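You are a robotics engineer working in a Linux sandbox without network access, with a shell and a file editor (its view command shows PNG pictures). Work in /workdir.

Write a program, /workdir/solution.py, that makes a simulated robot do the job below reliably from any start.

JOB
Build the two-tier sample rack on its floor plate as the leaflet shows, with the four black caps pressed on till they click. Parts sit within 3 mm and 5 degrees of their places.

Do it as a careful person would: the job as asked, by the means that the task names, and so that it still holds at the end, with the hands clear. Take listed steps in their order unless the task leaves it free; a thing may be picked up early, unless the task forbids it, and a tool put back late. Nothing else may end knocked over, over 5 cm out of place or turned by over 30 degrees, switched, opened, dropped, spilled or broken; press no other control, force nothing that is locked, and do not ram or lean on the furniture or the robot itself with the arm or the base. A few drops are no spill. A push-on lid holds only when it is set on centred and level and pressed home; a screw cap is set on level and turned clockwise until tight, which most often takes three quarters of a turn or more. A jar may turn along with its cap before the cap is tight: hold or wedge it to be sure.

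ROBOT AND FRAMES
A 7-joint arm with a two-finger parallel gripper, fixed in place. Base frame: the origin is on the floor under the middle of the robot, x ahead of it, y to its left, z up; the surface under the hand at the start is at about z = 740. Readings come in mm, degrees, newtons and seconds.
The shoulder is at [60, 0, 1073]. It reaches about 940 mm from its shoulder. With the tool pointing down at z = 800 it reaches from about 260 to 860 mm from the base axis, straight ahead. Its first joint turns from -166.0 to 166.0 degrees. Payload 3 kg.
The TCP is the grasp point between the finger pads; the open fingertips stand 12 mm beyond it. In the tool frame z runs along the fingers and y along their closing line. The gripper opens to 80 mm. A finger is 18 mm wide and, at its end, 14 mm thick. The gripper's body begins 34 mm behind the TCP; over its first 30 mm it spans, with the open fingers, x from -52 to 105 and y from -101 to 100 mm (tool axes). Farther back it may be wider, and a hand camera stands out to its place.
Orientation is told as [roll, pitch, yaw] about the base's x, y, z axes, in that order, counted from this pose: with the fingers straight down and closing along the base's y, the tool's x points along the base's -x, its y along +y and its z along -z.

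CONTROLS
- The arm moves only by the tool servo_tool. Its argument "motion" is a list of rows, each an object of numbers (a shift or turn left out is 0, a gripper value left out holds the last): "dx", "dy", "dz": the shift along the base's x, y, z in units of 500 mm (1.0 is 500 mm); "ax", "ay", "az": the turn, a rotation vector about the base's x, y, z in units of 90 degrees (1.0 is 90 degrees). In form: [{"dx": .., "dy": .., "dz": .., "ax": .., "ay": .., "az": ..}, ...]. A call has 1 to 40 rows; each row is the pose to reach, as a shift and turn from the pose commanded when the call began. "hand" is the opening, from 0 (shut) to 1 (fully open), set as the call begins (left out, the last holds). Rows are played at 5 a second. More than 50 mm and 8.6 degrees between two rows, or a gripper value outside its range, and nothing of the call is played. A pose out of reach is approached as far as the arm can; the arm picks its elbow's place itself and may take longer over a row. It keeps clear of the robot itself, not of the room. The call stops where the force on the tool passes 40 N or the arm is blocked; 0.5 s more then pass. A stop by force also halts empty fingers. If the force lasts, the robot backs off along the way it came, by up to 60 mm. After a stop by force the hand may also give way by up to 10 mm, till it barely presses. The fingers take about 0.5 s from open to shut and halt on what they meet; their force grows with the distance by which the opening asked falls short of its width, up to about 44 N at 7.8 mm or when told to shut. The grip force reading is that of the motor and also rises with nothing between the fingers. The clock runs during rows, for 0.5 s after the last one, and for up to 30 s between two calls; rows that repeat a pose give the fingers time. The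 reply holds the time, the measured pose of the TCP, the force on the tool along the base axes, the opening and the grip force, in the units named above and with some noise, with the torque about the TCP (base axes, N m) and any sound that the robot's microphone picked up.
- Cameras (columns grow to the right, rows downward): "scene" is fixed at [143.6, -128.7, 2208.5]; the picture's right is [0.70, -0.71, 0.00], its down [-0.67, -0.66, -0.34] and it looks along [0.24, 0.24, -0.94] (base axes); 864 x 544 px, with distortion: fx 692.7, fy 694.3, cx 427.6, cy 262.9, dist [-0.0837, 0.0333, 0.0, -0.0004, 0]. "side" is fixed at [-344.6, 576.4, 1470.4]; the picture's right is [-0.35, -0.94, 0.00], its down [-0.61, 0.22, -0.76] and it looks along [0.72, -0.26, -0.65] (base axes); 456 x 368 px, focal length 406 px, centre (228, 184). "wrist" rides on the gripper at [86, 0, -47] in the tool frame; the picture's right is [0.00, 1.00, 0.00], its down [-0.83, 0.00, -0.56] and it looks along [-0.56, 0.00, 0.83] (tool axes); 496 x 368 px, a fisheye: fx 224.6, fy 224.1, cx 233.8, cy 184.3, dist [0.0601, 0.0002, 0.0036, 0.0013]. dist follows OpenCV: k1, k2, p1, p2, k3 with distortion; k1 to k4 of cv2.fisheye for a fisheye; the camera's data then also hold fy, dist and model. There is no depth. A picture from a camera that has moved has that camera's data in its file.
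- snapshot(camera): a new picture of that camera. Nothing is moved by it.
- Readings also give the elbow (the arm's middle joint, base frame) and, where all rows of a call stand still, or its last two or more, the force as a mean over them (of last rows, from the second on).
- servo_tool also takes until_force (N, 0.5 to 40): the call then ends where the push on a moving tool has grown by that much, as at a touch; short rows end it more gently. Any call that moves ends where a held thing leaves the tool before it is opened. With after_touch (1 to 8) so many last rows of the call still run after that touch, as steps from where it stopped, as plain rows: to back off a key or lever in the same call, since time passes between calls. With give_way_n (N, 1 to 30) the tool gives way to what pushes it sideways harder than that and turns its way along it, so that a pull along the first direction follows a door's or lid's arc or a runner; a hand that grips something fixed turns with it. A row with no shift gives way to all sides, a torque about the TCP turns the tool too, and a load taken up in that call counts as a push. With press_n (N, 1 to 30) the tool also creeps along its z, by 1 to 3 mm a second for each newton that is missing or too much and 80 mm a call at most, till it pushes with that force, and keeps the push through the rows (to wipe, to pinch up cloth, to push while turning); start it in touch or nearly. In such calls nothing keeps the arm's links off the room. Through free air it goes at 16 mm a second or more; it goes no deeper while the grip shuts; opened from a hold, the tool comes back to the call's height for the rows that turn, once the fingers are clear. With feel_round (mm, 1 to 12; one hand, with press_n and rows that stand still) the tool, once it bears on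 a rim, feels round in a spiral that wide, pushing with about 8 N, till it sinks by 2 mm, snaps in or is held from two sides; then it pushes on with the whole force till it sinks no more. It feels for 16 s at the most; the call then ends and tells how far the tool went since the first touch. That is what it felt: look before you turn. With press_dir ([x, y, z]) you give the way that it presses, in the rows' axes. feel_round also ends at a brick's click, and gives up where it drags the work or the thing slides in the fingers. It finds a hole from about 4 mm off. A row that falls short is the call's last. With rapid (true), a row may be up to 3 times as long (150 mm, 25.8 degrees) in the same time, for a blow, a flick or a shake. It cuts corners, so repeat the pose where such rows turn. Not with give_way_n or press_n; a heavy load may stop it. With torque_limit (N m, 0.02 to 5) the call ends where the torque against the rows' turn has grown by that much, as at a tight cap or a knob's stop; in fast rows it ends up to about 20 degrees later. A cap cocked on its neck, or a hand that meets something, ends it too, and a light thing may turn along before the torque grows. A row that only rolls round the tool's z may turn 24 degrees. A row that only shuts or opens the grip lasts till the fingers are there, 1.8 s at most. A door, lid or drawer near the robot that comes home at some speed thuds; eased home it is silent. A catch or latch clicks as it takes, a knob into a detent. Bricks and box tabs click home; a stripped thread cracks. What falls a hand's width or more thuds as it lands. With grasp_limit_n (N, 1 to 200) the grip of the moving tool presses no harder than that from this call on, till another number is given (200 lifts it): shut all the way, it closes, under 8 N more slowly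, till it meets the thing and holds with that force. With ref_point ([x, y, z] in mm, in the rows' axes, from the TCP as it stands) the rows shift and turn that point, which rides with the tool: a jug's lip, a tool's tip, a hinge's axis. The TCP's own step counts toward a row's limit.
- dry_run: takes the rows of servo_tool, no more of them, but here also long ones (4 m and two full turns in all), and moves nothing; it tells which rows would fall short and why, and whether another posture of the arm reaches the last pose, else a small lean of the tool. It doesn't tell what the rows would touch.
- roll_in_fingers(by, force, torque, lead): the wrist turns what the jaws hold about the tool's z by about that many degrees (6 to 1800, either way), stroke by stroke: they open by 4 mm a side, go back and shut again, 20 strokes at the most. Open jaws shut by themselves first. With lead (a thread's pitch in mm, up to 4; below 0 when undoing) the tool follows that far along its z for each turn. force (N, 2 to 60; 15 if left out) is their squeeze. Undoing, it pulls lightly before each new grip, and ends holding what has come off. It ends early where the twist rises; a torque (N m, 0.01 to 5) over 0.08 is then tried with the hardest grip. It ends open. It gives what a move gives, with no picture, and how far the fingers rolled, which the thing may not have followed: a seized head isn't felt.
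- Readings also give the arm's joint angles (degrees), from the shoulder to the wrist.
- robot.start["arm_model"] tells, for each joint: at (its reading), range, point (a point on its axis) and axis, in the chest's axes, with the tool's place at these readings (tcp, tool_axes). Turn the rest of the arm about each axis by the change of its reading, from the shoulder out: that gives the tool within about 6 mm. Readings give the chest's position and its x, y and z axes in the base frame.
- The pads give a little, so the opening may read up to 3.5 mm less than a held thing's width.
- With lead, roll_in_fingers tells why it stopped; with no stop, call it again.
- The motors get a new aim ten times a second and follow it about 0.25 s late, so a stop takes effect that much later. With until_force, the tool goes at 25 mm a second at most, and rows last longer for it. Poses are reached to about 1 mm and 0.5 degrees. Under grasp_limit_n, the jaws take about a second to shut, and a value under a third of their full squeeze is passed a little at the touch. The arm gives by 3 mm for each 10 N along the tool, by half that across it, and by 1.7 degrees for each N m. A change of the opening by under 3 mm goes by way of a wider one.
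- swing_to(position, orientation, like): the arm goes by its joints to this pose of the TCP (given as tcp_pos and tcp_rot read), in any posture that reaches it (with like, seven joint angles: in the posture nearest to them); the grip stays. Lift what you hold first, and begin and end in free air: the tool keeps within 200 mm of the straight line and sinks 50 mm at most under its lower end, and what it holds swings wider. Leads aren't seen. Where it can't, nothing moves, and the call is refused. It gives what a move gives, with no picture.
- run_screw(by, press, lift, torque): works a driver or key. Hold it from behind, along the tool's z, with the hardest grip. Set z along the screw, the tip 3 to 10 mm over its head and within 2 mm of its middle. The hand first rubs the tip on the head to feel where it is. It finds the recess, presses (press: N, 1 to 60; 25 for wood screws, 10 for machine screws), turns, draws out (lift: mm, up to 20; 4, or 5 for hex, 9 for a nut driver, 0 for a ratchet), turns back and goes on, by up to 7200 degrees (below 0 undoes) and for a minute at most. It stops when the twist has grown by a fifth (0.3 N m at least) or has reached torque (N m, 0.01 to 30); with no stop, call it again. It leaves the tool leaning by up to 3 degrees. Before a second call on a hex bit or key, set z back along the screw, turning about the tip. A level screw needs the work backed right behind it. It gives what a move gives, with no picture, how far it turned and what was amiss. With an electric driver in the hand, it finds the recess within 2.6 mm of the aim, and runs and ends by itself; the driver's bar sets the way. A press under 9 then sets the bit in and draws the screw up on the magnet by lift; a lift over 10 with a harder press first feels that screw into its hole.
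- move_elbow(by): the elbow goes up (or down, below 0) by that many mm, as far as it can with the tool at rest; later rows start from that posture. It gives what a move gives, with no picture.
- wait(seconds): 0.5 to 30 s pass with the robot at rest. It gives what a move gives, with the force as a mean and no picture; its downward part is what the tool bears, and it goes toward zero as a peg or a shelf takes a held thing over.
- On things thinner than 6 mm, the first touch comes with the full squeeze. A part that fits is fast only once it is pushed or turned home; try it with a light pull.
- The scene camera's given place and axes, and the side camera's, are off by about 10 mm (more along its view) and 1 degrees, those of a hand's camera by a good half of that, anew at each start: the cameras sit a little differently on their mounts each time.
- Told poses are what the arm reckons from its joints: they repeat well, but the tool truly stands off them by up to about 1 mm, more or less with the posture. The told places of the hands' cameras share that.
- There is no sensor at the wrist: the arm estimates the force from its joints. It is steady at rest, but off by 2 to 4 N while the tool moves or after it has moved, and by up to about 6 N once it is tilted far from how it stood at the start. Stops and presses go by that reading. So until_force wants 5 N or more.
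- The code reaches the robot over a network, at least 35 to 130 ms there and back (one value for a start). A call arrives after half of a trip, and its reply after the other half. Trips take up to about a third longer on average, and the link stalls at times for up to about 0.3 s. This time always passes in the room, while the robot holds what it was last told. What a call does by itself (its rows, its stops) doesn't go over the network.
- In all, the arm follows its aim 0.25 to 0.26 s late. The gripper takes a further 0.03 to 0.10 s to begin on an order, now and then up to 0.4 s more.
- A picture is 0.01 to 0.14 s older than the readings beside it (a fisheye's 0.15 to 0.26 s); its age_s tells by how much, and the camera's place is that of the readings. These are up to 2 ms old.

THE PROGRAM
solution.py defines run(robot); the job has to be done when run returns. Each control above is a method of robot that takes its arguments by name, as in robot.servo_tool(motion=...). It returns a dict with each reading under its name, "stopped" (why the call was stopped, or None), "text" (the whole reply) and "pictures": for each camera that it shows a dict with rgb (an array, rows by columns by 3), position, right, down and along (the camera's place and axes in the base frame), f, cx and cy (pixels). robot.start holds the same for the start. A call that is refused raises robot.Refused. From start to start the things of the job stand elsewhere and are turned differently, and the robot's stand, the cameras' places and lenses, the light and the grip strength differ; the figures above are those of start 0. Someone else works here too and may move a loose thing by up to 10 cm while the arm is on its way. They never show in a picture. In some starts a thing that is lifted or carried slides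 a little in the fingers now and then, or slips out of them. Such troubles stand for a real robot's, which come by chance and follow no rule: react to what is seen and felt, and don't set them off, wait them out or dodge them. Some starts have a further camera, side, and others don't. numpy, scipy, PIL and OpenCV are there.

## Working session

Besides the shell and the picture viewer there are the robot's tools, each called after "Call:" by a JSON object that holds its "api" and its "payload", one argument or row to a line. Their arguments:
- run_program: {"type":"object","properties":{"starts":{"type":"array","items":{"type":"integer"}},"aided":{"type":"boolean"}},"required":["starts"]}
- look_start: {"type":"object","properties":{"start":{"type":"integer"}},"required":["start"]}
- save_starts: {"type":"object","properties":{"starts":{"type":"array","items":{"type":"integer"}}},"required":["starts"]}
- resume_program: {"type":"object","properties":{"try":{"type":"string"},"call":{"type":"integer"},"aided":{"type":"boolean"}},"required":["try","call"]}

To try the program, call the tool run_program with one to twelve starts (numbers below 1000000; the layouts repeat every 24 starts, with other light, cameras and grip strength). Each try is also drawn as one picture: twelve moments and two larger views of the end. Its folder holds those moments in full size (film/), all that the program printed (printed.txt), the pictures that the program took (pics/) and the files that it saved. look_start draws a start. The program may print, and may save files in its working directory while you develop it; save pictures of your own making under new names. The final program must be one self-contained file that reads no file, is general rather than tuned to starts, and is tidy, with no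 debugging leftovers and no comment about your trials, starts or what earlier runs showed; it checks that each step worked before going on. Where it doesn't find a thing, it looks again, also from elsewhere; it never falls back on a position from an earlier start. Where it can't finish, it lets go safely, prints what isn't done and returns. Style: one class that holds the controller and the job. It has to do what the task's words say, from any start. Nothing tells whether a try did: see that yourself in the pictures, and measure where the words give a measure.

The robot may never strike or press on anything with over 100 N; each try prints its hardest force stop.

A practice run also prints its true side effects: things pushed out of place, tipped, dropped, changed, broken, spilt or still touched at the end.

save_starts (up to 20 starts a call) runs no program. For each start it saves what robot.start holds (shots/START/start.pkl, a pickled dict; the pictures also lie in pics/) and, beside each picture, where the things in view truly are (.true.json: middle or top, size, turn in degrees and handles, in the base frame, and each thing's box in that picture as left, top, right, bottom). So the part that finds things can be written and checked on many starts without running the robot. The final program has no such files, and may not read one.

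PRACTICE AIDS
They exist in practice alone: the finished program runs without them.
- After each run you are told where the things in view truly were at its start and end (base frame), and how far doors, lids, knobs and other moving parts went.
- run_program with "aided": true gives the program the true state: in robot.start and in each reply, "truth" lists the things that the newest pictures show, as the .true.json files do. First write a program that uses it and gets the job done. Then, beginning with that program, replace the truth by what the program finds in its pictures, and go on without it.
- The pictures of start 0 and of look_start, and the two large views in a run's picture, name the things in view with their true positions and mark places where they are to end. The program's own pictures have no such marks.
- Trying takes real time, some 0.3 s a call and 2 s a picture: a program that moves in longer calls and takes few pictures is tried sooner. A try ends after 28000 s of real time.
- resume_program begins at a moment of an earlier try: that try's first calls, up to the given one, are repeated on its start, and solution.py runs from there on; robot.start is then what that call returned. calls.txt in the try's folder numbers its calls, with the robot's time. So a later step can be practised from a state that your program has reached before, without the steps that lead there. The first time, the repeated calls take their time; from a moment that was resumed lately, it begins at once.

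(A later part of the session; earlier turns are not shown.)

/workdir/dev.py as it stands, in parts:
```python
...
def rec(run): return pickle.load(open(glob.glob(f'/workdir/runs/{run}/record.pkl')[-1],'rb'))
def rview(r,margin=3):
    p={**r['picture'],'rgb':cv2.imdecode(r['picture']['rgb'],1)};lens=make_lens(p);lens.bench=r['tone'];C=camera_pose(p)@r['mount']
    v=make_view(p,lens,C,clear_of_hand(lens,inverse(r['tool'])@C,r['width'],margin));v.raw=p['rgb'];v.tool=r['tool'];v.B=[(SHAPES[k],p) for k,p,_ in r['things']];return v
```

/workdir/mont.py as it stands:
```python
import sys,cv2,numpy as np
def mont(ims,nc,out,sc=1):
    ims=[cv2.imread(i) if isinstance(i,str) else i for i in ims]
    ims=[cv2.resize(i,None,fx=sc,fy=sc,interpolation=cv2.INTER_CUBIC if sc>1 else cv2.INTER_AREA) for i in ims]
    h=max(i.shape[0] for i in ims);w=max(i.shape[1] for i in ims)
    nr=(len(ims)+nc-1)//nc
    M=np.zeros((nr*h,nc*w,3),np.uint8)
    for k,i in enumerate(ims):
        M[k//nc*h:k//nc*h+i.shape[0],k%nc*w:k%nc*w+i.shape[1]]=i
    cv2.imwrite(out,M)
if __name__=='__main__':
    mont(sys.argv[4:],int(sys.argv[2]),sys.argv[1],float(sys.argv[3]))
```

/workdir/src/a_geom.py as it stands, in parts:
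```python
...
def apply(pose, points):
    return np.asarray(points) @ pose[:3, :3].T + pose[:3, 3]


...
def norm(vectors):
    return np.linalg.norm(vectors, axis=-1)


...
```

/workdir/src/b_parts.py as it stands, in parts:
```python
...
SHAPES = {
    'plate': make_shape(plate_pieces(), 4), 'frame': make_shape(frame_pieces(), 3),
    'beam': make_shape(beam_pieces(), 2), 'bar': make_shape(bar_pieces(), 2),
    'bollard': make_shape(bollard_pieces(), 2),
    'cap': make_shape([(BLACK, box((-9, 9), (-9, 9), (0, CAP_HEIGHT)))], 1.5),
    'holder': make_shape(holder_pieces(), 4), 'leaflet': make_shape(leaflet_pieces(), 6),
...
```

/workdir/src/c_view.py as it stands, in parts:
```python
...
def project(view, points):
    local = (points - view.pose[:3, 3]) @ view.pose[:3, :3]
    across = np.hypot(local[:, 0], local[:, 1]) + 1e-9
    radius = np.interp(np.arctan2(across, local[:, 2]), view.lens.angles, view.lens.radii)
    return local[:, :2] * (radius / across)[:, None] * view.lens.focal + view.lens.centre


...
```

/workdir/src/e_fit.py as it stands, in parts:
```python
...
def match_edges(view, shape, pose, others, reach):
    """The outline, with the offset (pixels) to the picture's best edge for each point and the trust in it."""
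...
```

```bash
cd /workdir && cat src/g_plan.py src/i_dev.py; cat pv.py
```

```text
# ---------------------------------------------------------------- grasps, reach and room

DOWN = turn(0, 180)
SHOULDER = np.array([60.0, 0.0, 1073.0])
UPPER_ARM, FOREARM, WRIST_BACK, WRIST_ASIDE = 326.6, 392.8, 210.0, 88.0
MID_YAW, RELEASE = 45.0, 9.0


def rack_steps():
    """The leaflet's steps: a kind of part, and its places on the plate."""
    steps = [('bollard', [shift(x, PIN_Y, PLATE_TOP) for x in (-POST_X, POST_X)])]
    for z in (PLATE_TOP, PLATE_TOP + TIER):
        steps += [('frame', [shift(-POST_X, RACK_Y, z), shift(POST_X, RACK_Y, z) @ turn(0, 0, 180)]),
                  ('beam', [shift(0, RACK_Y + y, z + POCKET_FLOOR) for y in (POST_Y, -POST_Y)]),
                  ('bar', [shift(x, RACK_Y, z + POCKET_FLOOR + 4.5) for x in (0, -SLOT_PITCH, SLOT_PITCH)])]
    return steps + [('cap', [shift(x, RACK_Y + y, PLATE_TOP + 2 * TIER)
                             for x in (-POST_X, POST_X) for y in (-POST_Y, POST_Y)])]


def tool_pose(reading):
    pose = shift(*reading['tcp_pos'])
    pose[:3, :3] = Rotation.from_euler('xyz', reading['tcp_rot'], degrees=True).as_matrix()
    return pose @ DOWN


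def polar(tool):
    """A tool pose as seen from the shoulder: radius, bearing, height, two leans and yaw."""
    offset = tool[:2, 3] - SHOULDER[:2]
    local = turn(0, 0, -heading(offset)) @ tool @ DOWN
    lean = unit(np.cross((0, 0, 1), local[:3, 2])) * tilt(local)
    return np.r_[norm(offset), heading(offset), tool[2, 3], lean[:2], wrap(heading((turn(*-lean) @ local)[:3, 0]), MID_YAW)]


def from_polar(radius, bearing, z, lean_aside=0.0, lean_inward=0.0, yaw=0.0):
    return (shift(*SHOULDER[:2]) @ turn(0, 0, bearing) @ shift(radius, 0, z)
            @ turn(lean_aside, lean_inward) @ turn(0, 0, yaw) @ DOWN)


def wrist_of(tool):
    axis = tool[:3, 2]
    behind = tool[:3, 3] - WRIST_BACK * axis
    return behind + WRIST_ASIDE * unit(SHOULDER - behind - (SHOULDER - behind) @ axis * axis)


def strain(tool):
    """How awkward a pose is for the arm; infinite where it is out of reach."""
    span, lean = norm(wrist_of(tool) - SHOULDER), 180 - tilt(tool)
    if not 185 < span < 716 or lean > 62:
        return np.inf
    twist = abs(polar(tool)[5] - MID_YAW)
    if twist > 158:
        return np.inf
    return lean / 30 + 0.3 * ramp(span, 230, 185) + 0.3 * ramp(span, 690, 716) + 0.4 * ramp(twist, 120, 158)


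def into_reach(tool, nearest=208):
    """The pose, moved toward the robot or away from it till it is well within reach."""
    outward = unit(tool[:2, 3] - SHOULDER[:2])
    for _ in range(100):
        span = norm(wrist_of(tool) - SHOULDER)
        if nearest < span < 712:
            break
        tool = shift(*outward * (4 if span < 400 else -4)) @ tool
    return tool


def arm_points(tool):
    """Points on the skin of the wrist and the forearm."""
    wrist = wrist_of(tool)
    span, outward = norm(wrist - SHOULDER), unit(wrist - SHOULDER)
    along = np.clip((span ** 2 + UPPER_ARM ** 2 - FOREARM ** 2) / (2 * span), -UPPER_ARM, UPPER_ARM)
    elbow = SHOULDER + along * outward + np.sqrt(UPPER_ARM ** 2 - along ** 2) * unit((0, 0, 1) - outward[2] * outward)
    ball = 62 * unit(box(*[(-1, -0.4, 0.4, 1)] * 3))
    return (np.linspace(wrist, elbow, 9)[:6, None] + ball).reshape(-1, 3)


def gap_between(shape, pose, bodies):
    """About how far a shape stays from the nearest of the bodies, up to 30 mm."""
    gaps = [30.0]
    for other, at in bodies:
        relative = inverse(at) @ pose
        for one, two, move in ((shape, other, relative), (other, shape, inverse(relative))):
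            if norm(apply(move, one.middle) - two.middle) < one.radius + two.radius + 30:
                points = apply(move, one.points)
                points = points[((points > two.corners.min(0) - 30) & (points < two.corners.max(0) + 30)).all(1)]
                gaps += [distance(two, points).min()] if len(points) else []
    return min(gaps)


def hand_room(tool, opening, bodies, way):
    """The least gap that the hand has at this pose and when it leaves along the way; 0 where the bench is too near."""
    hand = hand_shape(round(opening))
    if apply(tool, hand.corners)[:, 2].min() < BENCH_Z + 2:
        return 0.0
    arm = arm_points(tool)
    gaps = [distance(shape, apply(inverse(at), arm)).min() - 5 for shape, at in bodies]
    for length in (0, 8, 20, 35, 55, 80):
        gaps.append(gap_between(hand, shift(*way * length) @ tool, bodies))
        if gaps[-1] < 0:
            break
    return min(gaps)


def holds(kind):
    """Where the fingers can close on a part: point, closing axis, width and cost. A cost over 1 is no hold to build with."""
    if kind == 'frame':
        return ([((0, y, 89), 0, 12, abs(y) / 80) for y in (0, -12, 12, -24, 24)]
                + [((0, y, z), axis, 17.6, 1.2) for y in (-POST_Y, POST_Y) for z in range(10, 96, 6) for axis in (0, 1)])
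    if kind == 'beam':
        return ([((x, 0, 12), 1, 12, abs(abs(x) - 20) / 70) for x in range(-60, 61, 20)]
                + [((x, 0, 9), 2, 18, 1.2 + abs(x) / 100) for x in (0, -SLOT_PITCH, SLOT_PITCH)])
    if kind == 'bar':
        return [((0, y, z), axis, width, cost + abs(y) / 60) for y in (0, -15, 15, -30, 30)
                for z, axis, width, cost in ((11.5, 0, 26, 0), (8, 2, 16, 1.2))]
    if kind == 'bollard':
        return [((0, 0, z), 1, 20, abs(z - 34) / 50) for z in (22, 28, 34)]
    return [((0, 0, 12), 1, 18, 0)]


@lru_cache(maxsize=None)
def grasps(kind):
    """The poses of the tool in a part's frame in which it can hold the part."""
    shape, found = SHAPES[kind], []
    pad = box(np.linspace(-8, 8, 5), [0], np.linspace(-6, 11, 8))
    for (point, axis, width, cost), flip, lean, back in product(holds(kind), (0, 180), range(0, 360, 15), range(0, 13, 3)):
        closing = [turn(0, 0, 90), turn(), turn(90)][axis] @ turn(0, 0, flip)
        pose = shift(*point) @ closing @ turn(0, lean) @ DOWN @ shift(0, 0, -back)
        cover = min((distance(shape, apply(pose, pad + (0, side * (width / 2 - 1.5), 0))) < 0).mean() for side in (-1, 1))
        if cover > 0.2:
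            found.append(SimpleNamespace(pose=pose, width=width, exact=cost < 1, cost=cost + back / 30 + ramp(cover, 0.5, 0.1)))
    return found


def plan_transfers(thing, targets, bodies, exact):
    """The ways to take a part and to set it down in one of the target poses, the best first.

    Each is a grasp, the part's pose when taken and when set down, and the hand's opening.
    """
    shape, queue = SHAPES[thing.kind], []
    starts = like_poses(thing.kind, thing.pose)

    def within_reach(poses, grasp):
        costs = [strain(pose @ grasp.pose) if pose[2, :3] @ grasp.pose[:3, 2] < -0.4 else np.inf for pose in poses]
        return [(number, cost, polar(poses[number] @ grasp.pose)[5]) for number, cost in enumerate(costs) if cost < np.inf]

    @lru_cache(maxsize=None)
    def tightness(grasp_number, number, taking):
        grasp = grasps(thing.kind)[grasp_number]
        tool = (starts if taking else targets)[number] @ grasp.pose
        options = []
        for spare in (18, 10) if taking else (RELEASE,):
            if gap_between(hand_shape(round(grasp.width + spare)), grasp.pose, [(shape, np.eye(4))]) > 1.5:
                room = hand_room(tool, grasp.width + spare, bodies, -tool[:3, 2])
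                options += [(1.5 * ramp(room, 12, 2) ** 2 + 0.1 * (spare == 10), grasp.width + spare)] if room > 2 else []
        return min(options, default=(np.inf, 0))

    for number, grasp in enumerate(grasps(thing.kind)):
        takes = within_reach(starts, grasp) if grasp.exact and grasp.pose[2, 2] < -0.85 or not exact else []
        for (start, one, yaw), (end, other, end_yaw) in product(takes, within_reach(targets, grasp) if takes else []):
            ahead = ramp(apply(inverse(grasp.pose), shape.corners)[:, 0].max(), 82, 100)
            queue.append((grasp.cost + one + other + abs(yaw - end_yaw) / 900 + abs(end_yaw - MID_YAW) / 900 + 0.25 * ahead,
                          0, number, start, end))
    heapq.heapify(queue)
    while queue and queue[0][0] < np.inf:
        cost, checks, number, start, end = heapq.heappop(queue)
        if checks < 2:
            cost += tightness(number, end if checks else start, not checks)[0]
            heapq.heappush(queue, (cost, checks + 1, number, start, end))
        else:
            yield SimpleNamespace(thing=thing, grasp=grasps(thing.kind)[number], start=starts[start], end=targets[end],
                                  opening=tightness(number, start, True)[1], cost=cost)


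def height_map(things, held):
    """The heights that a travelling hand has to clear, in cells of 10 mm round the robot. A loose frame may have been moved."""
    frames_known = sum(thing.kind == 'frame' for thing in things) == KIT['frame']
    heights = np.full((300, 300), BENCH_Z + (45 if frames_known else 130), np.float32)
    for thing in (thing for thing in things if thing is not held):
        points = apply(thing.pose, SHAPES[thing.kind].points)
        margin = 11 if thing.kind == 'frame' and thing.place is None else 3
        for top in np.linspace(points[:, 2].max(), BENCH_Z, 12 if thing.kind == 'leaflet' else 1):
            upper = points[points[:, 2] > (top - 30 if thing.kind == 'leaflet' else 0)]
            hull = cv2.convexHull((upper[:, 1::-1] / 10 + 150).astype(np.int32))
            stamp = cv2.fillConvexPoly(np.zeros_like(heights), hull, float(top))
            heights = np.maximum(heights, cv2.polylines(stamp, [hull], True, float(top), 2 * margin + 1))
    return heights


def lift_needed(heights, tool, carried):
    """How far the tool has to rise for the arm, the hand and what it carries (points in the tool frame) to pass."""
    points = np.vstack([apply(tool, carried), arm_points(tool)])
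    cells = np.clip(points[:, :2] / 10 + 150, 0, 299).astype(int)
    return max(0.0, (heights[cells[:, 0], cells[:, 1]] + 15 - points[:, 2]).max())


def route(start, goal, heights, carried):
    """Poses that lead round the robot from start to goal, over everything in between."""
    one, two = polar(start), polar(goal)
    count = int(max(abs(two - one) / (25, 2.5, 60, 7, 7, 7))) + 2
    steps = np.linspace(one, two, count)
    for step in steps:
        step[2] += lift_needed(heights, into_reach(from_polar(*step)), carried)
        step[2] += lift_needed(heights, into_reach(from_polar(*step)), carried)
    levels = ndimage.maximum_filter1d(steps[:, 2], 3)
    steps[:, 2] = np.minimum(np.maximum.accumulate(levels), np.maximum.accumulate(levels[::-1])[::-1])
    steps = np.vstack([np.linspace(one, steps[0], 5)[1:], steps[1:-1], np.linspace(steps[-1], two, 5)[:-1]])
    return [into_reach(from_polar(*step)) for step in steps] + [goal]


def viewpoint(camera_in_tool, target, side, slope, reach):
    """The tool pose in which the wrist camera looks down at the target from that side of the robot's bearing."""
    yaw = heading(target - SHOULDER) + side
    tool = turn(0, 0, yaw) @ turn(0, slope - 90 + tilt(camera_in_tool)) @ DOWN
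    return into_reach(shift(*target - apply(tool @ camera_in_tool, (0, 0, reach))) @ tool, 265)


def spaced(start, poses, stride):
    """Poses along the lines from start through these poses, at most a stride and 8 degrees apart."""
    corners = [start] + list(poses)
    legs = [np.r_[b[:3, 3] - a[:3, 3], turn_between(a, b)] for a, b in zip(corners, corners[1:])]
    marks = np.cumsum([0] + [max(norm(leg[:3]) / stride, norm(leg[3:]) / min(8, stride), 1e-6) for leg in legs])
    stops = np.interp(np.linspace(0, marks[-1], int(np.ceil(marks[-1])) + 1)[1:], marks, range(len(marks))) - 1e-9
    return [nudge(corners[int(at)], legs[int(at)] * (at % 1), corners[int(at)][:3, 3]) for at in stops]




import pickle, sys  # DEV
LOG = open('log.txt', 'w') if 'dev' not in sys.modules else sys.stdout  # DEV
RECORD = []  # DEV
def dev_reading(self, options):  # DEV
    usual = ('time', 'tcp_', 'contact_', 'torque', 'width', 'finger_', 'joint', 'elbow', 'chest', 'mean', 'truth')  # DEV
    for line in self.reading['text'].split('\n'):  # DEV
        if not line.startswith(usual) and 'changed by as much' not in line: self.log('  >>', line[:230], self.reading['tcp_pos'], self.reading['width'])  # DEV
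def dev_picture(self, picture):  # DEV
    RECORD.append(dict(picture={**picture, 'rgb': cv2.imencode('.png', picture['rgb'])[1]}, mount=self.mount, tool=self.tool, width=self.reading['width'], time=self.reading['time'], bench=self.bench, tone=self.lens.bench, held=[t is self.held for t in self.things], things=[(t.kind, t.pose, t.place) for t in self.things], truth=self.reading.get('truth')))  # DEV
    print('#%d' % (len(RECORD) - 1), end=' ', file=LOG)  # DEV
def dev_save(): pickle.dump(RECORD, open('record.pkl', 'wb'))  # DEV
# pv.py RUN idx... : draws recorded pictures with the believed things (negative flag r = raw)
from dev import *
R=rec(sys.argv[1]);raw='r' in sys.argv;I=[int(a) for a in sys.argv[2:] if a!='r'];ims=[]
for i in I:
    v=rview(R[i]);ims.append(draw(v,[] if raw else v.B))
mont(ims,min(len(I),2 if len(I)<5 else 3),'v/a.png',.75 if len(I)<3 else .6 if len(I)<5 else .5)
```

```bash
cd /workdir && awk '$1>=690' runs/010_start0/log.txt | cut -c1-260 | grep -v "rack by" | head -120
```

```text
 690 entry off [-0.2, 0.2, 17.1]
 693 seat [0.2, -0.2, 0.1] [-2.8, -0.3, 6.1]
 700 PICK bar [696.6, -13.9, 754.5, -0.0, -0.0, 72.7] grasp [-0.0, -0.0, 14.5] open 44 cost 0.35
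 710 width 25.6 off [-0.4, -0.0, -0.5] [1.7, 1.4, -0.3]
 724 entry off [0.3, 0.1, 16.4]
 726 seat [0.1, 0.3, 0.3] [-1.6, 2.5, 5.2]
 732 DRAG bar [817.4, 0.0, 770.4, 0.0, -20.0, 180.0]
 770 missing {}
 770 PICK bar [774.0, -0.1, 754.5, -0.0, -0.0, 93.7] grasp [-0.0, -0.0, 14.5] open 44 cost 0.4
 780 width 25.6 off [-0.1, -0.1, -0.1] [0.2, 0.7, -3.0]
 793 entry off [-0.3, 0.4, 16.4]
 795 seat [-0.2, -0.3, 0.6] [-2.5, 0.9, 4.3]
 801 PICK cap [683.5, 55.5, 761.0, -0.0, 0.0, -6.7] grasp [0.0, -0.0, 21.0] open 36 cost 0.66
 816 width 18.6 off [0.0, -0.4, -0.1] [-0.3, 1.8, 0.5]
 826 entry off [-0.0, 0.6, 23.0]
 829 seat [-1.1, 0.0, 0.6] [-0.6, 1.2, 8.3]
 832   >> heard: snap [424.6, 374.1, 972.0] 18.6
 832 pressed [-1.0, -0.6, -0.6] [-5.0, -3.6, 27.9]
 838 PICK cap [530.5, 71.6, 761.0, 0.0, -0.0, -26.6] grasp [-0.0, 0.0, 21.0] open 36 cost 0.68
 848 width 18.6 off [0.1, -0.1, -0.5] [-0.2, 0.4, -0.9]
 856 entry off [0.1, -0.1, 22.7]
 859 seat [0.5, -0.6, 0.9] [-1.7, 2.0, 6.7]
 862   >> heard: snap [502.1, 436.7, 972.4] 18.6
 862 pressed [0.9, -0.0, -0.3] [-4.4, -2.1, 30.4]
 868 PICK cap [711.4, 79.4, 761.0, -0.0, -0.0, 13.8] grasp [0.0, -0.0, 21.0] open 36 cost 0.64
 878 width 18.2 off [0.6, -0.8, 0.3] [1.8, -0.3, 0.6]
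 888 entry off [-0.7, -0.2, 23.0]
 891 seat [-0.3, 0.6, 0.6] [1.5, 0.6, 8.0]
 894   >> heard: snap [563.9, 202.2, 971.5] 18.2
 894 pressed [-0.6, 1.0, -0.1] [-5.9, -3.3, 30.0]
 900 TROUBLE a cap does not sit in its place
 919 refit cap [563.9, 202.8, 954.6] by 2.39 q 0.55
 919 missing {}
 919 aside cap [45.7, 586.3, 740.0] 91.41
 919 PICK cap [543.5, 21.9, 969.6, -0.1, 1.4, 18.6] grasp [-0.0, 0.0, 15.0] open 36 cost 0.37
 933 width 18.2 off [-0.2, -0.3, -0.2] [-0.1, 0.0, -1.6]
 934   >> heard: pop [562.5, 202.2, 995.2] 18.2
 943 set down at 6.78 [-1.4, -0.5, 2.6]
 947 PICK cap [781.1, 76.0, 761.0, 0.0, 0.0, -11.6] grasp [-0.0, 0.0, 21.0] open 36 cost 0.79
 956 width 18.6 off [-0.4, 0.5, -0.3] [1.1, -1.5, 1.9]
 965 entry off [-0.0, 0.1, 23.1]
 969 seat [0.1, -0.6, 0.8] [0.4, -0.8, 5.3]
 972   >> heard: snap [566.0, 204.6, 971.9] 18.4
 972 pressed [-0.1, -1.1, -0.5] [-9.5, -5.3, 29.1]
 978 TROUBLE a cap does not sit in its place
 996 refit cap [563.4, 202.5, 954.2] by 2.22 q 0.55
 996 missing {}
 996 aside cap [669.6, -37.8, 740.0] 89.24
 996 PICK cap [543.0, 21.9, 969.2, -0.5, 1.4, 17.8] grasp [-0.0, 0.0, 15.0] open 36 cost 0.36
1009 width 18.6 off [0.1, 0.2, -0.2] [0.1, -0.1, -0.2]
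1014   >> stops so far: 1, the hardest at 45 N [677.4, -22.0, 858.1] 18.7
1014   >> stopped in row 10: the force on the tool passed its limit at 45 N (the readings are from after the stop); the commanded pose is now the measured one [677.4, -22.0, 858.1] 18.7
1014 TROUBLE the hand was stopped on its way
1016   >> stops so far: 1, the hardest at 45 N [677.0, -20.3, 897.1] 18.7
1017   >> stops so far: 2, the hardest at 57 N [679.3, -35.6, 857.3] 18.7
1017   >> stopped in row 6: the force on the tool passed its limit at 57 N (the readings are from after the stop); the commanded pose is now the measured one [679.3, -35.6, 857.3] 18.7
1017 TROUBLE the hand was stopped on its way
```

```bash
cd /workdir && grep -n "PLACED\|in hand by" runs/010_start0/log.txt | tail -42 | cut -c1-200
```

```text
132:#77  508 in hand by [0.3, 0.2, -2.2] [-0.2, 0.5, 0.1] q 0.79
136:#78  522 PLACED beam [0.2, 1.4, 2.4] [4.6, -1.2, 0.4] q 0.66
144:#85  555 in hand by [-1.4, 0.7, 0.0] [0.1, -0.2, 0.0] q 0.88
145:#86  560 in hand by [1.7, -0.2, 0.6] [0.1, -0.3, -0.1] q 0.96
150:#88  576 in hand by [0.3, 0.4, 0.0] [0.1, -0.1, 0.2] q 0.9
151:#89  581 in hand by [0.8, 0.3, -1.7] [-0.1, 0.4, 0.1] q 0.84
153:#90  583 in hand by [-0.6, -0.1, 1.1] [0.1, -0.8, -0.2] q 0.88
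157:#91  597 PLACED beam [0.7, 1.6, 2.1] [3.1, -2.5, 0.8] q 0.7
165:#98  631 in hand by [-1.1, 0.8, -0.0] [-0.0, -0.1, 0.3] q 0.86
166:#99  636 in hand by [1.2, -0.3, -0.3] [0.1, 0.2, -0.1] q 0.95
171:#101  652 in hand by [0.2, 0.2, 0.0] [0.2, -0.0, 0.3] q 0.89
172:#102  658 in hand by [0.7, 0.5, -1.7] [-0.0, 0.1, 0.1] q 0.88
176:#103  671 PLACED beam [0.0, 1.2, 1.5] [3.1, -0.4, 0.4] q 0.71
180:#105  681 in hand by [1.5, 0.6, -0.0] [0.0, 0.1, 0.2] q 0.71
181:#106  686 in hand by [-1.1, -0.4, -0.3] [-0.1, -0.0, -0.0] q 0.63
185:#107  700 PLACED bar [0.2, 0.2, 1.0] [1.6, -0.0, 0.4] q 0.79
189:#109  710 in hand by [1.7, 0.2, -0.0] [0.1, 0.1, 0.0] q 0.65
190:#110  716 in hand by [-1.7, -0.1, -1.2] [0.0, -1.3, -0.0] q 0.57
192:#111  718 in hand by [0.4, 0.2, -1.7] [0.0, -2.0, 0.1] q 0.56
194:#112  719 in hand by [-0.0, -0.2, 2.4] [-0.0, 3.0, -0.1] q 0.61
198:#113  732 PLACED bar [0.3, -0.2, 0.5] [0.6, -0.3, 0.4] q 0.79
206:#121  780 in hand by [-0.1, 0.3, -0.0] [0.1, -0.1, 0.2] q 0.75
207:#122  785 in hand by [-0.3, -0.2, -1.9] [0.0, -2.2, -0.0] q 0.61
209:#123  787 in hand by [0.5, 0.2, 1.7] [0.0, 2.0, -0.0] q 0.64
211:#124  789 in hand by [0.0, -0.0, -0.2] [-0.0, 0.2, 0.0] q 0.69
215:#125  801 PLACED bar [-0.1, -0.7, 0.3] [0.0, 0.0, 0.0] q 0.82
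219:#127  816 in hand by [-7.1, 0.0, -0.0] [0.0, -0.0, -0.1] q 0.34
220:#128  821 in hand by [5.3, -0.0, 0.5] [0.0, 1.8, -0.0] q 0.54
222:#129  822 in hand by [-0.0, -0.1, -0.2] [0.0, 0.2, -0.0] q 0.52
228:#130  838 PLACED cap [2.7, -1.0, 3.6] [0.2, -0.7, -0.5] q 0.84
232:#132  848 in hand by [-1.0, -0.4, -0.0] [0.0, -0.0, -0.1] q 0.39
233:#133  852 in hand by [-0.2, 0.2, 0.1] [-0.0, -0.2, 0.0] q 0.47
239:#134  868 PLACED cap [-1.2, 0.1, 4.0] [-0.0, 0.6, 0.4] q 0.78
243:#136  878 in hand by [-1.1, 0.3, -0.0] [-0.0, -0.0, 0.2] q 0.46
244:#137  885 in hand by [-0.2, 0.2, -0.1] [-0.0, 0.0, 0.0] q 0.49
250:#138  900 PLACED cap [2.8, 0.4, 4.7] [0.2, -1.3, 0.1] q 0.94
259:#145  933 in hand by [3.9, 0.2, 0.0] [0.0, 0.0, -0.0] q 0.49
261:#146  939 in hand by [1.4, 0.1, -2.0] [-0.0, -1.9, 0.0] q 0.58
266:#148  956 in hand by [1.9, 0.0, 0.0] [-0.0, 0.0, 0.2] q 0.45
267:#149  962 in hand by [-0.2, 0.2, 0.0] [-0.0, -0.2, 0.0] q 0.48
273:#150  978 PLACED cap [-3.0, -1.0, 4.5] [-0.0, 1.3, -0.6] q 0.92
282:#157 1009 in hand by [2.4, 0.6, 0.0] [-0.0, -0.0, 0.1] q 0.46
```

View /workdir/runs/010_start0/film.png

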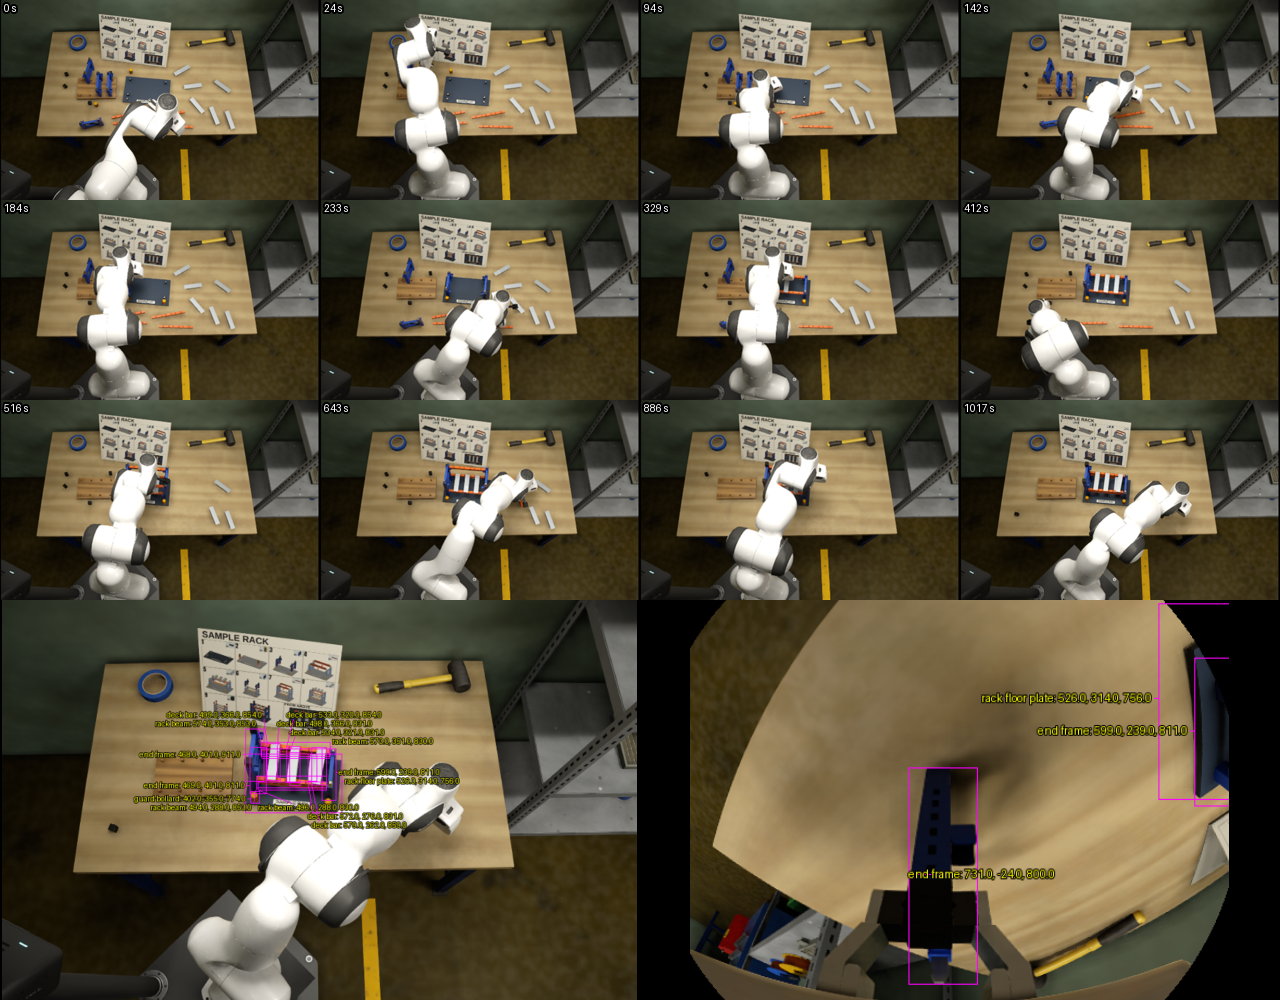

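```bash
cd /workdir && cat src/f_find.py; cat dev.py
```

```text
# ---------------------------------------------------------------- finding things

CELL = 4.0
# The support from which a thing counts as seen.
SURE = {'plate': 0.5, 'frame': 0.55, 'beam': 0.6, 'bar': 0.6, 'bollard': 0.36, 'cap': 0.58}


def ground_grid(centre, radius, z):
    """The points of a level square grid, by x and y."""
    offsets = np.arange(-radius, radius + 1, CELL)
    x, y = np.meshgrid(centre[0] + offsets, centre[1] + offsets, indexing='ij')
    return np.dstack([x, y, np.full_like(x, z)])


def colour_sums(views, points, colours):
    """For each point, the number of views that show it, and the sum of each colour's match there."""
    sums = np.zeros((len(colours) + 1, points[..., 0].size), np.float32)
    for view in views:
        pixels = project(view, points.reshape(-1, 3))
        for total, image in zip(sums, [view.valid] + [view.colours[colour] * view.valid for colour in colours]):
            total += sample(image, pixels)
    return sums.reshape((-1,) + points.shape[:-1])


def find_board(views, kind, centre, radius):
    """The rough pose of the patch of bench that looks most like the plate, the holder or the leaflet's foot."""
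    shape = SHAPES[kind]
    half_x, half_y, top = shape.corners[:8].max(0)
    x, y, _ = np.moveaxis(ground_grid((0, 0), 240, 0), -1, 0)
    inner, outer = ((abs(x) < half_x + rim) & (abs(y) < half_y + rim) for rim in (0, 20))
    if kind == 'leaflet':
        inner, outer, top = inner & (y > 0) & (y < 30), outer & (abs(y) < 30), 0
    kernel = (inner / inner.sum() - 0.9 * outer / outer.sum()).astype(np.float32)
    grid = ground_grid(centre, radius, BENCH_Z + top)
    seen, own, bench = colour_sums(views, grid, [shape.colours[0], BENCH])
    evidence = (own - bench) / (own + bench + 0.2 * seen + 0.3)
    middle, best = (len(grid) - 1) / 2, (-np.inf, None)
    for yaw in range(0, 360, 3):
        turned = cv2.warpAffine(evidence, cv2.getRotationMatrix2D((middle, middle), -yaw, 1), evidence.shape)
        _, score, _, (column, row) = cv2.minMaxLoc(cv2.filter2D(turned, -1, kernel, borderType=cv2.BORDER_CONSTANT))
        if score > best[0]:
            best = score, turn(0, 0, yaw) @ shift((row - middle) * CELL, (column - middle) * CELL)
    return shift(*grid.mean((0, 1))[:2], BENCH_Z) @ best[1]


def label_forward(views, plate):
    """The plate's pose, turned so that its label lies where the views show it."""
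    def whiteness(pose):
        return colour_sums(views, apply(pose, box(range(-50, 51, 5), (-76, -71, -66), [PLATE_TOP])), [WHITE])[1].sum()
    return max(plate, plate @ turn(0, 0, 180), key=whiteness)


def find_bench(views, centre):
    """The corners of the bench top."""
    grid = ground_grid(centre, 800, BENCH_Z)
    seen, bench = colour_sums(views, grid, [BENCH])
    labels, _ = ndimage.label(ndimage.binary_opening(bench > np.maximum(1.5, 0.5 * seen), iterations=2))
    top = grid[labels == np.bincount(labels.ravel())[1:].argmax() + 1]
    return cv2.boxPoints(cv2.minAreaRect(top[:, :2].astype(np.float32)))


def find_clutter(views, bench, bodies):
    """Points of the bench that are covered by something other than these bodies."""
    grid = ground_grid(bench.mean(0), 760, BENCH_Z + 2)
    seen, bare = colour_sums(views, grid, [BENCH])
    points = grid[ndimage.binary_opening((bare < 0.15 * seen + 0.1) & (inside_by(bench, grid) > 15), iterations=2)]
    for shape, pose in bodies:
        points = points[distance(shape, apply(inverse(pose), points)) > 25]
    return points


def inside_by(corners, points):
    """How far points lie inside the rectangle with these corners."""
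    sides = corners[[1, 3]] - corners[0]
    return (norm(sides) / 2 - abs((points[..., :2] - corners.mean(0)) @ unit(sides).T)).min(-1)


def carve(views, centre, radius, height, bench):
    """A grid over the bench that tells for each colour how sure the views are that a cell is filled with it."""
    ground = ground_grid(centre, radius, BENCH_Z + CELL / 2)
    size = ground.shape[:2] + (int(height / CELL),)
    cells = np.argwhere(np.broadcast_to((inside_by(bench, ground) > 8)[..., None], size))
    empty = np.zeros(len(cells), np.float32)
    for view in views:
        empty += colour_sums([view], ground[0, 0] + cells * CELL, [BENCH])[1]
        cells, empty = cells[empty < 1.5 + 0.2 * len(views)], empty[empty < 1.5 + 0.2 * len(views)]
    colours = [BLUE, ORANGE, YELLOW, GREY, BLACK, WHITE]
    seen, *sums = colour_sums(views, ground[0, 0] + cells * CELL, colours)
    filled = {}
    for colour, own in zip(colours, sums):
        hidden = np.minimum(sum(total for total in sums[:4] if total is not own), seen - own)
        filled[colour] = np.full(size, -0.5, np.float32)
        filled[colour][tuple(cells.T)] = np.maximum((2 * own + hidden - seen) / (seen - 0.7 * hidden + 0.7), -0.5)
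    return SimpleNamespace(origin=ground[0, 0], filled=filled, floor=np.zeros(size[:2]))


@lru_cache(maxsize=None)
def probes(kind):
    """Points well spread through a thing's main colour, and points just outside the thing."""
    shape, random = SHAPES[kind], np.random.default_rng(0)
    inner = []
    for number in np.flatnonzero(shape.colours == shape.colours[0]):
        edge = shape.points[shape.piece == number]
        inner.append(edge[random.integers(len(edge), size=(len(edge), 2))].mean(1) * 0.9 + edge.mean(0) * 0.1)
    outer = random.uniform(shape.corners.min(0) - 10, shape.corners.max(0) + 10, (6000, 3))
    spread = []
    for points, count in ((np.vstack(inner), 72), (outer[abs(distance(shape, outer) - 8) < 2], 48)):
        chosen, gaps = [], norm(points - points.mean(0))
        for _ in range(count):
            chosen.append(points[gaps.argmax()])
            gaps = np.minimum(gaps, norm(points - chosen[-1]))
        spread.append(np.array(chosen))
    return spread


def guess_poses(space, kind, count):
    """The resting poses, all unlike, in which a thing best matches the filled cells of its colour."""
    shape, (core, halo) = SHAPES[kind], probes(kind)
    filled = space.filled[shape.colours[0]]
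    seeds = np.argwhere(filled > 0.25)
    seeds = seeds[seeds[:, 2] * CELL < space.floor[seeds[:, 0], seeds[:, 1]] + shape.corners[:, 2].max() + 8]
    seeds = seeds[np.random.default_rng(0).permutation(len(seeds))[:9000]]
    thick = core[distance(shape, core) <= np.percentile(distance(shape, core), 30)]
    anchor = thick[norm(thick - shape.middle).argmin()]
    strides = np.array(filled.strides) // filled.itemsize

    def values(places, points):
        offsets = np.round(points / CELL).astype(int)
        levels = np.clip(places[:, 2:] + offsets[:, 2], 0, filled.shape[2] - 1)
        return filled.take((places[:, :2] @ strides[:2])[:, None] + offsets[:, :2] @ strides[:2] + levels, mode='clip')

    def match(places, pose, points):
        around = values(places, apply(pose, halo[:points * 2 // 3]))
        return values(places, apply(pose, core[:points])).mean(1) - 0.7 * np.maximum(around, 0).mean(1)

    guesses = []
    for rest, yaw in product(RESTS[kind], range(0, 360, 6)):
        pose = turn(0, 0, yaw) @ rest @ shift(*-anchor)
        foot = (seeds[:, 2] + 0.5) * CELL + apply(pose, shape.corners)[:, 2].min()
        borne = (foot > -CELL) & (foot < space.floor[seeds[:, 0], seeds[:, 1]] + 2 * CELL)
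        places, foot = seeds[borne], foot[borne]
        hanging = 0.004 * np.clip(foot, 0, 25)
        best = np.argsort(hanging - match(places, pose, 14))[:400]
        scores = match(places[best], pose, len(core)) - hanging[best]
        places, scores = places[best[np.argsort(-scores)]], -np.sort(-scores)
        apart = np.sort(np.unique(places[:, :2] // 8 @ strides[:2], return_index=True)[1])
        guesses += [(scores[i], shift(*space.origin + places[i] * CELL) @ pose) for i in apart[:count] if scores[i] > 0.08]
    chosen, spots = [], 0
    for _, pose in sorted(guesses, key=lambda guess: -guess[0]):
        near = [other for other in chosen if norm(apply(pose, shape.middle) - apply(other, shape.middle)) < 40]
        alike = [other for other in near if abs(tilt(pose) - tilt(other)) < 45]
        if (near or spots < count) and len(alike) < 1 + (kind == 'frame') and all(pose_gap(kind, pose, other) > 25 for other in alike):
            chosen.append(pose)
            spots += not near
    return chosen


def like_poses(kind, pose):
    """All poses in which a part is the same as in this one."""
    step = {'beam': 180, 'bar': 180, 'cap': 90, 'bollard': 15}.get(kind, 360)
    return [pose @ turn(0, 0, angle) for angle in range(0, 360, step)]


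def pose_gap(kind, one, other):
    """How far the farthest corner of a part has to go from one pose to the other."""
    corners = SHAPES[kind].corners * ((0, 0, 1) if kind == 'bollard' else 1)
    return min(norm(apply(pose, corners) - apply(other, corners)).max() for pose in like_poses(kind, one)[:4])


def gap_below(kind, pose, others):
    """How far a part is from the nearest thing that could bear it."""
    points = apply(pose, SHAPES[kind].points)
    return min([points[:, 2].min() - BENCH_Z] + [distance(shape, apply(inverse(at), points)).min() for shape, at in others])


def set_level(kind, pose, height):
    """The nearest pose in which a part lies flat on a surface this high over the bench."""
    shape = SHAPES[kind]
    up = pose[:3, abs(pose[2, :3]).argmax()]
    error = Rotation.align_vectors([(0, 0, np.sign(up[2]))], [up])[0].as_rotvec(degrees=True)
    level = nudge(pose, np.r_[0, 0, 0, error], apply(pose, shape.middle))
    return shift(0, 0, BENCH_Z + height - apply(level, shape.corners)[:, 2].min()) @ level


def settle(views, kind, guess, others):
    """Fits a loose part. Where it may as well lie flat on the bench, the plate or the holder, it is set so."""
    shape = SHAPES[kind]
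    middle = apply(guess, shape.middle)
    others = [(s, at) for s, at in others if norm(apply(at, s.middle) - middle) < s.radius + shape.radius + 150]
    lean = {'frame': (8, 8), 'beam': (0.1, 3), 'bar': (3, 0.1)}.get(kind, (0.1, 0.1))
    axes = guess[:3, :3] if kind == 'frame' else turn(0, 0, heading(guess[:3, 0]))[:3, :3]
    pose, quality = fit(views, shape, guess, (8, 8, 4, *lean, 10), others, (6, 4, 3, 2), axes)
    for height in (0, PLATE_TOP, HOLDER_TOP):
        level = set_level(kind, pose, height)
        if pose_gap(kind, pose, level) < 9 and abs(gap_below(kind, level, others)) < 2:
            level, level_quality = fit(views, shape, level, LEVEL, others, (3, 2))
            if level_quality > quality - (0.05 if kind == 'frame' else 0.15):
                return level, max(quality, level_quality)
    return pose, quality


def other_rests(kind, pose):
    """The poses that a part in this pose is most easily mistaken for."""
    shape = SHAPES[kind]
    if kind == 'frame':
        return [pose @ shift(0, 0, 50) @ turn(*axis) @ shift(0, 0, -50) for axis in 180 * np.eye(3)]
    foot = apply(pose, shape.corners)[:, 2].min()
    axes = {'beam': [0], 'bar': [1]}.get(kind, [0, 1])
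    poses = [pose @ shift(*shape.middle) @ turn(*angle * np.eye(3)[axis]) @ shift(*-shape.middle)
             for axis in axes for angle in (90, 180, 270)]
    poses += [pose @ shift(x) for x in (-24, -12, 12, 24) if kind == 'beam']
    return [shift(0, 0, foot - apply(other, shape.corners)[:, 2].min()) @ other for other in poses]


def clear_space(space, kind, pose):
    """Empties the cells that a thing which is known accounts for."""
    shape = SHAPES[kind]
    corners = (apply(pose, shape.corners) - space.origin) / CELL
    low = np.maximum(corners.min(0) - 3, 0).astype(int)
    high = np.minimum(corners.max(0) + 4, space.filled[BLUE].shape).astype(int)
    if (high > low).all():
        cells = np.indices(high - low).reshape(3, -1).T + low
        gaps = distance(shape, apply(inverse(pose), space.origin + cells * CELL))
        if kind != 'leaflet':
            np.maximum.at(space.floor, tuple(cells[gaps < 10, :2].T), min(HOLDER_TOP if kind == 'plate' else np.inf,
                                                                         corners[:, 2].max() * CELL))
        for colour, filled in space.filled.items():
            own = tuple(cells[gaps < (7 if colour in shape.colours or kind == 'leaflet' else 1)].T)
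            filled[own] = np.minimum(filled[own], -0.1)


def overlaps(kind, pose, others):
    """Whether a good deal of a part would lie within other bodies."""
    core = apply(pose, probes(kind)[0])
    return any((distance(shape, apply(inverse(at), core)) < 0).mean() > 0.2 for shape, at in others)


def find(views, space, kind, count, others):
    """The poses of up to count parts of a kind, besides the bodies (shape, pose) that are known."""
    def rating(result):
        pose, quality = result
        return quality - 0.03 * max(0, abs(gap_below(kind, pose, others)) - 3) - 0.05 * (tilt(pose) > 45)

    found, others = [], list(others)
    for _ in range(3):
        guesses = guess_poses(space, kind, 2 * (count - len(found)) + (8 if kind == 'cap' else 3)) if len(found) < count else []
        if kind == 'cap':
            guesses += [set_level(kind, shift(*apply(guess, SHAPES[kind].middle)) @ turn(0, 0, yaw), 0)
                        for guess in guesses for yaw in (0, 30, 60)]
        for result in sorted((settle(views, kind, guess, others) for guess in guesses), key=rating, reverse=True):
            if len(found) < count and rating(result) > 0.7 * SURE[kind] and not overlaps(kind, result[0], others):
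                result = max((settle(views, kind, guess, others) for guess in [result[0]] + other_rests(kind, result[0])),
                             key=rating)
                find.log.append((kind, [round(float(rating(result)), 2)], result[0][:3, 3].round().tolist()))  # DEV
                if rating(result) > SURE[kind] and not overlaps(kind, result[0], others):
                    found.append(result[0])
                    others.append((SHAPES[kind], result[0]))
                    clear_space(space, kind, result[0])
            elif rating(result) < 0.5 * SURE[kind]:
                clear_space(space, kind, result[0])
    return found


find.log = []  # DEV
import glob,pickle,time,sys
for f in sorted(glob.glob('/workdir/src/*.py')): exec(compile(open(f).read(),f,'exec'))
from mont import mont
np.set_printoptions(suppress=True,precision=2,linewidth=170)
def toolpose(r):
    T=shift(*r['tcp_pos']);T[:3,:3]=Rotation.from_euler('xyz',r['tcp_rot'],degrees=True).as_matrix()@np.diag([-1.,1,-1]);return T
KIND={'rack floor plate':'plate','end frame':'frame','rack beam':'beam','deck bar':'bar','guard bollard':'bollard'}
def tpose(t):
    k=KIND[t['name']];return k,shift(*t['centre'][:2],t['foot_top_z'][0])@turn(0,0,t['yaw'])@shift(*-SHAPES[k].middle[:2])
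def load(s):
    S=pickle.load(open(f'/workdir/runs/005_start{s}/shots.pkl','rb'))
    lens=make_lens(S[1][1]['pictures']['wrist']);V=[];lens.bench=bench_tone([a[1]['pictures']['wrist']['rgb'] for a in S[1:17]])
    for tag,r,l in S[1:]:
        p=r['pictures']['wrist'];C=camera_pose(p)
        v=make_view(p,lens,C,clear_of_hand(lens,inverse(toolpose(l))@C,80,14));v.tag=tag;v.raw=p['rgb'];v.f=getattr(classify,'f',None);v.tool=toolpose(l);v.told=C;V.append(v)
    return S,V
def draw(v,bodies,k=2,match=True):
    im=cv2.resize(np.clip(v.rgb[:,:,::-1]*(0.6+0.4*v.valid[...,None]),0,255).astype(np.uint8),None,fx=k,fy=k,interpolation=cv2.INTER_CUBIC)
    for i,(s,p) in enumerate(bodies):
        l=match_edges(v,s,p,bodies[:i]+bodies[i+1:],2)
        for q,t,o in zip(l.pixels,l.trust,l.offset):
            cv2.circle(im,tuple(np.round(((q+.5)*k-.5)*8).astype(int)),6,(0,255,0) if t>.5 and abs(o)<1.2 else (255,0,255),-1,cv2.LINE_AA,3)
    return im
STARTS=[28,29,30,31,32,33,35,36,39,40,43,46]
def loadc(s):
    S,V=load(s);c,P=pickle.load(open('/workdir/cal.pkl','rb'))[s]
    for v in V: v.pose=v.told@c
    return S,V,P
def grid_on(im,ur,vr,k,st):
    o=im.copy()
    us=range(int(np.ceil(ur[0]/st))*st,int(ur[1]),st);vs=range(int(np.ceil(vr[0]/st))*st,int(vr[1]),st)
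    for a in us: x=int(round((a-ur[0])*k));cv2.line(o,(x,0),(x,im.shape[0]),(0,255,0),1)
    for a in vs: y=int(round((vr[1]-a)*k));cv2.line(o,(0,y),(im.shape[1],y),(0,255,0),1)
    im=cv2.addWeighted(im,.75,o,.25,0)
    for a in us: cv2.putText(im,str(a),(int((a-ur[0])*k)-8,12),0,.35,(255,255,255),1)
    for a in vs: cv2.putText(im,str(a),(0,int((vr[1]-a)*k)+3),0,.35,(255,255,255),1)
    return im
def ortho(VT,fn,ur,vr,k,st,g=1):
    U,W=np.meshgrid(np.arange(ur[0],ur[1],1/k),np.arange(vr[1],vr[0],-1/k))
    P=np.stack([np.broadcast_to(a,U.shape) for a in fn(U,W)],-1).reshape(-1,3);acc=0;n=1e-6
    for v,T in VT:
        px=project(v,apply(T,P));w=sample(v.valid,px)[:,None];acc=acc+sample(getattr(v,"raw",v.rgb).astype(np.float32),px)*w;n=n+w
    return grid_on((255*(acc/n/255)**g).reshape(*U.shape,3)[:,:,::-1].astype(np.uint8).copy(),ur,vr,k,st)
def pad(ims,ax):
    m=max(i.shape[1-ax] for i in ims)
    return np.concatenate([np.pad(i,((0,m-i.shape[0]) if ax else (0,4),(0,4) if ax else (0,m-i.shape[1]),(0,0))) for i in ims],ax)

PAL=np.array([(60,130,60),(255,0,0),(0,80,255),(0,230,230),(90,0,90),(255,150,255),(200,160,0),(255,255,255),(20,70,130)],float)
def seg(v): return (np.clip(np.tensordot(v.colours,PAL,(0,0))/np.maximum(1,v.colours.sum(0))[...,None],0,255)*(0.4+0.6*v.valid[...,None])).astype(np.uint8)

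def rec(run): return pickle.load(open(glob.glob(f'/workdir/runs/{run}/record.pkl')[-1],'rb'))
def rview(r,margin=3):
    p={**r['picture'],'rgb':cv2.imdecode(r['picture']['rgb'],1)};lens=make_lens(p);lens.bench=r['tone'];C=camera_pose(p)@r['mount']
    v=make_view(p,lens,C,clear_of_hand(lens,inverse(r['tool'])@C,r['width'],margin));v.raw=p['rgb'];v.tool=r['tool'];v.B=[(SHAPES[k],p) for k,p,_ in r['things']];return v
```

```bash
cd /workdir
cat > crop.py <<'E'
# crop.py RUN kind idx... : zoomed crops round the believed thing of that kind nearest the tool
from dev import *
R=rec(sys.argv[1]);kind=sys.argv[2];ims=[]
for i in map(int,sys.argv[3:]):
    r=R[i];v=rview(r);c=[(norm(p[:3,3]-r['tool'][:3,3]),p) for k,p,_ in r['things'] if k==kind];p=min(c,key=lambda a:a[0])[1]
    px=project(v,apply(p,SHAPES[kind].corners));m=px.mean(0);h=max(24,np.ptp(px,axis=0).max()*.7);k=160/h
    M=np.array([[k,0,160-k*m[0]],[0,k,160-k*m[1]]]);im=cv2.warpAffine((255*(v.raw[:,:,::-1]/255.)**.6).astype(np.uint8),M,(320,320),flags=cv2.INTER_CUBIC)
    l=match_edges(v,SHAPES[kind],p,[b for b in v.B if b[1] is not p],2)
    for q,t,o in zip(l.pixels,l.trust,l.offset): cv2.circle(im,tuple(np.round((M@np.r_[q,1])*8).astype(int)),8,(0,255,0) if t>.5 and abs(o)<1.2 else (255,0,255),-1,cv2.LINE_AA,3)
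    cv2.putText(im,str(i),(4,14),0,.5,(255,255,255),1);ims.append(im)
mont(ims,4,'v/a.png',1)
E
python3 crop.py 010_start0 cap 126 127 128 130 138 139 140 141 142 143 144 145; head -30 runs/010_start0/log.txt | cut -c1-170
```

```text
#0 #1 #2 #3 #4 #5 #6 #7 #8 #9 #10 #11 #12 #13 #14 #15   48 mount [7.4, -6.2, -5.0] [-0.5, -0.5, 0.1] plate [525.2, 314.4, 740.0] -51.04
  48 missing {}
  48 PICK bollard [679.4, 44.5, 774.0, 0.0, -0.0, -7.5] grasp [0.0, 0.0, 34.0] open 38 cost 0.14
#16   81 refit bollard [544.5, 475.0, 740.0] by 0.9 q 0.44
  89 width 19.4 off [0.4, 0.4, 0.1] [2.2, 0.3, 0.6]
#17   89 in hand by [-0.5, 0.2, 0.0] [-0.0, -0.1, -0.0] q 0.44
#18   94 in hand by [0.9, -0.1, -0.1] [0.0, -2.4, -0.0] q 0.88
  94 rack by [0.4, -0.1, -0.0] -0.09 q 0.79
#19   95 in hand by [-0.0, 0.1, -0.3] [0.0, -0.2, -0.0] q 0.86
  95 rack by [-0.1, 0.7, -0.0] 0.22 q 0.75
  98 entry off [-0.5, 0.2, 26.1]
 102 seat [-0.2, -0.1, 1.1] [-0.6, -0.8, 2.2]
#20  107 PLACED bollard [-1.0, -0.6, 0.5] [-0.2, -1.8, 0.1] q 0.64
 107 PICK bollard [501.6, 68.0, 774.0, 0.0, -0.0, -68.7] grasp [0.0, 0.0, 34.0] open 30 cost 1.36
#21  126 refit bollard [247.5, 465.2, 740.0] by 0.29 q 0.49
 134 width 19.4 off [-0.3, -0.2, 0.4] [1.0, 2.1, -2.8]
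#22  134 in hand by [-0.7, -0.0, 0.0] [-0.0, -0.0, 0.0] q 0.37
#23  139 in hand by [0.0, 0.3, -0.2] [0.0, -2.5, -0.0] q 0.77
 139 rack by [0.7, -0.2, 0.0] -0.19 q 0.79
#24  140 in hand by [0.5, 0.1, 0.2] [-0.0, -0.1, -0.0] q 0.79
 140 rack by [-1.1, 0.1, 0.0] 0.1 q 0.87
 143 entry off [0.2, -0.4, 27.9]
 147 seat [0.5, 0.3, 0.3] [-1.7, 0.6, 6.8]
#25  154 PLACED bollard [-0.4, -0.6, 0.4] [-0.5, -1.8, 0.1] q 0.59
 154 PICK frame [583.5, 56.4, 844.0, 0.0, -0.0, -11.4] grasp [0.0, 0.0, 89.0] open 30 cost 0.06
#26  163 refit frame [383.5, 485.5, 755.0] by 0.59 q 0.91
 169 width 11.8 off [-0.4, -0.4, -0.2] [1.3, 2.4, 0.3]
#27  169 in hand by [0.4, 0.4, 0.0] [-0.0, 0.2, 0.2] q 0.71
#28  173 in hand by [-0.8, -0.2, -0.1] [0.0, 0.7, -0.1] q 0.62
 173 rack by [0.1, -1.3, -0.0] -0.02 q 0.78
```

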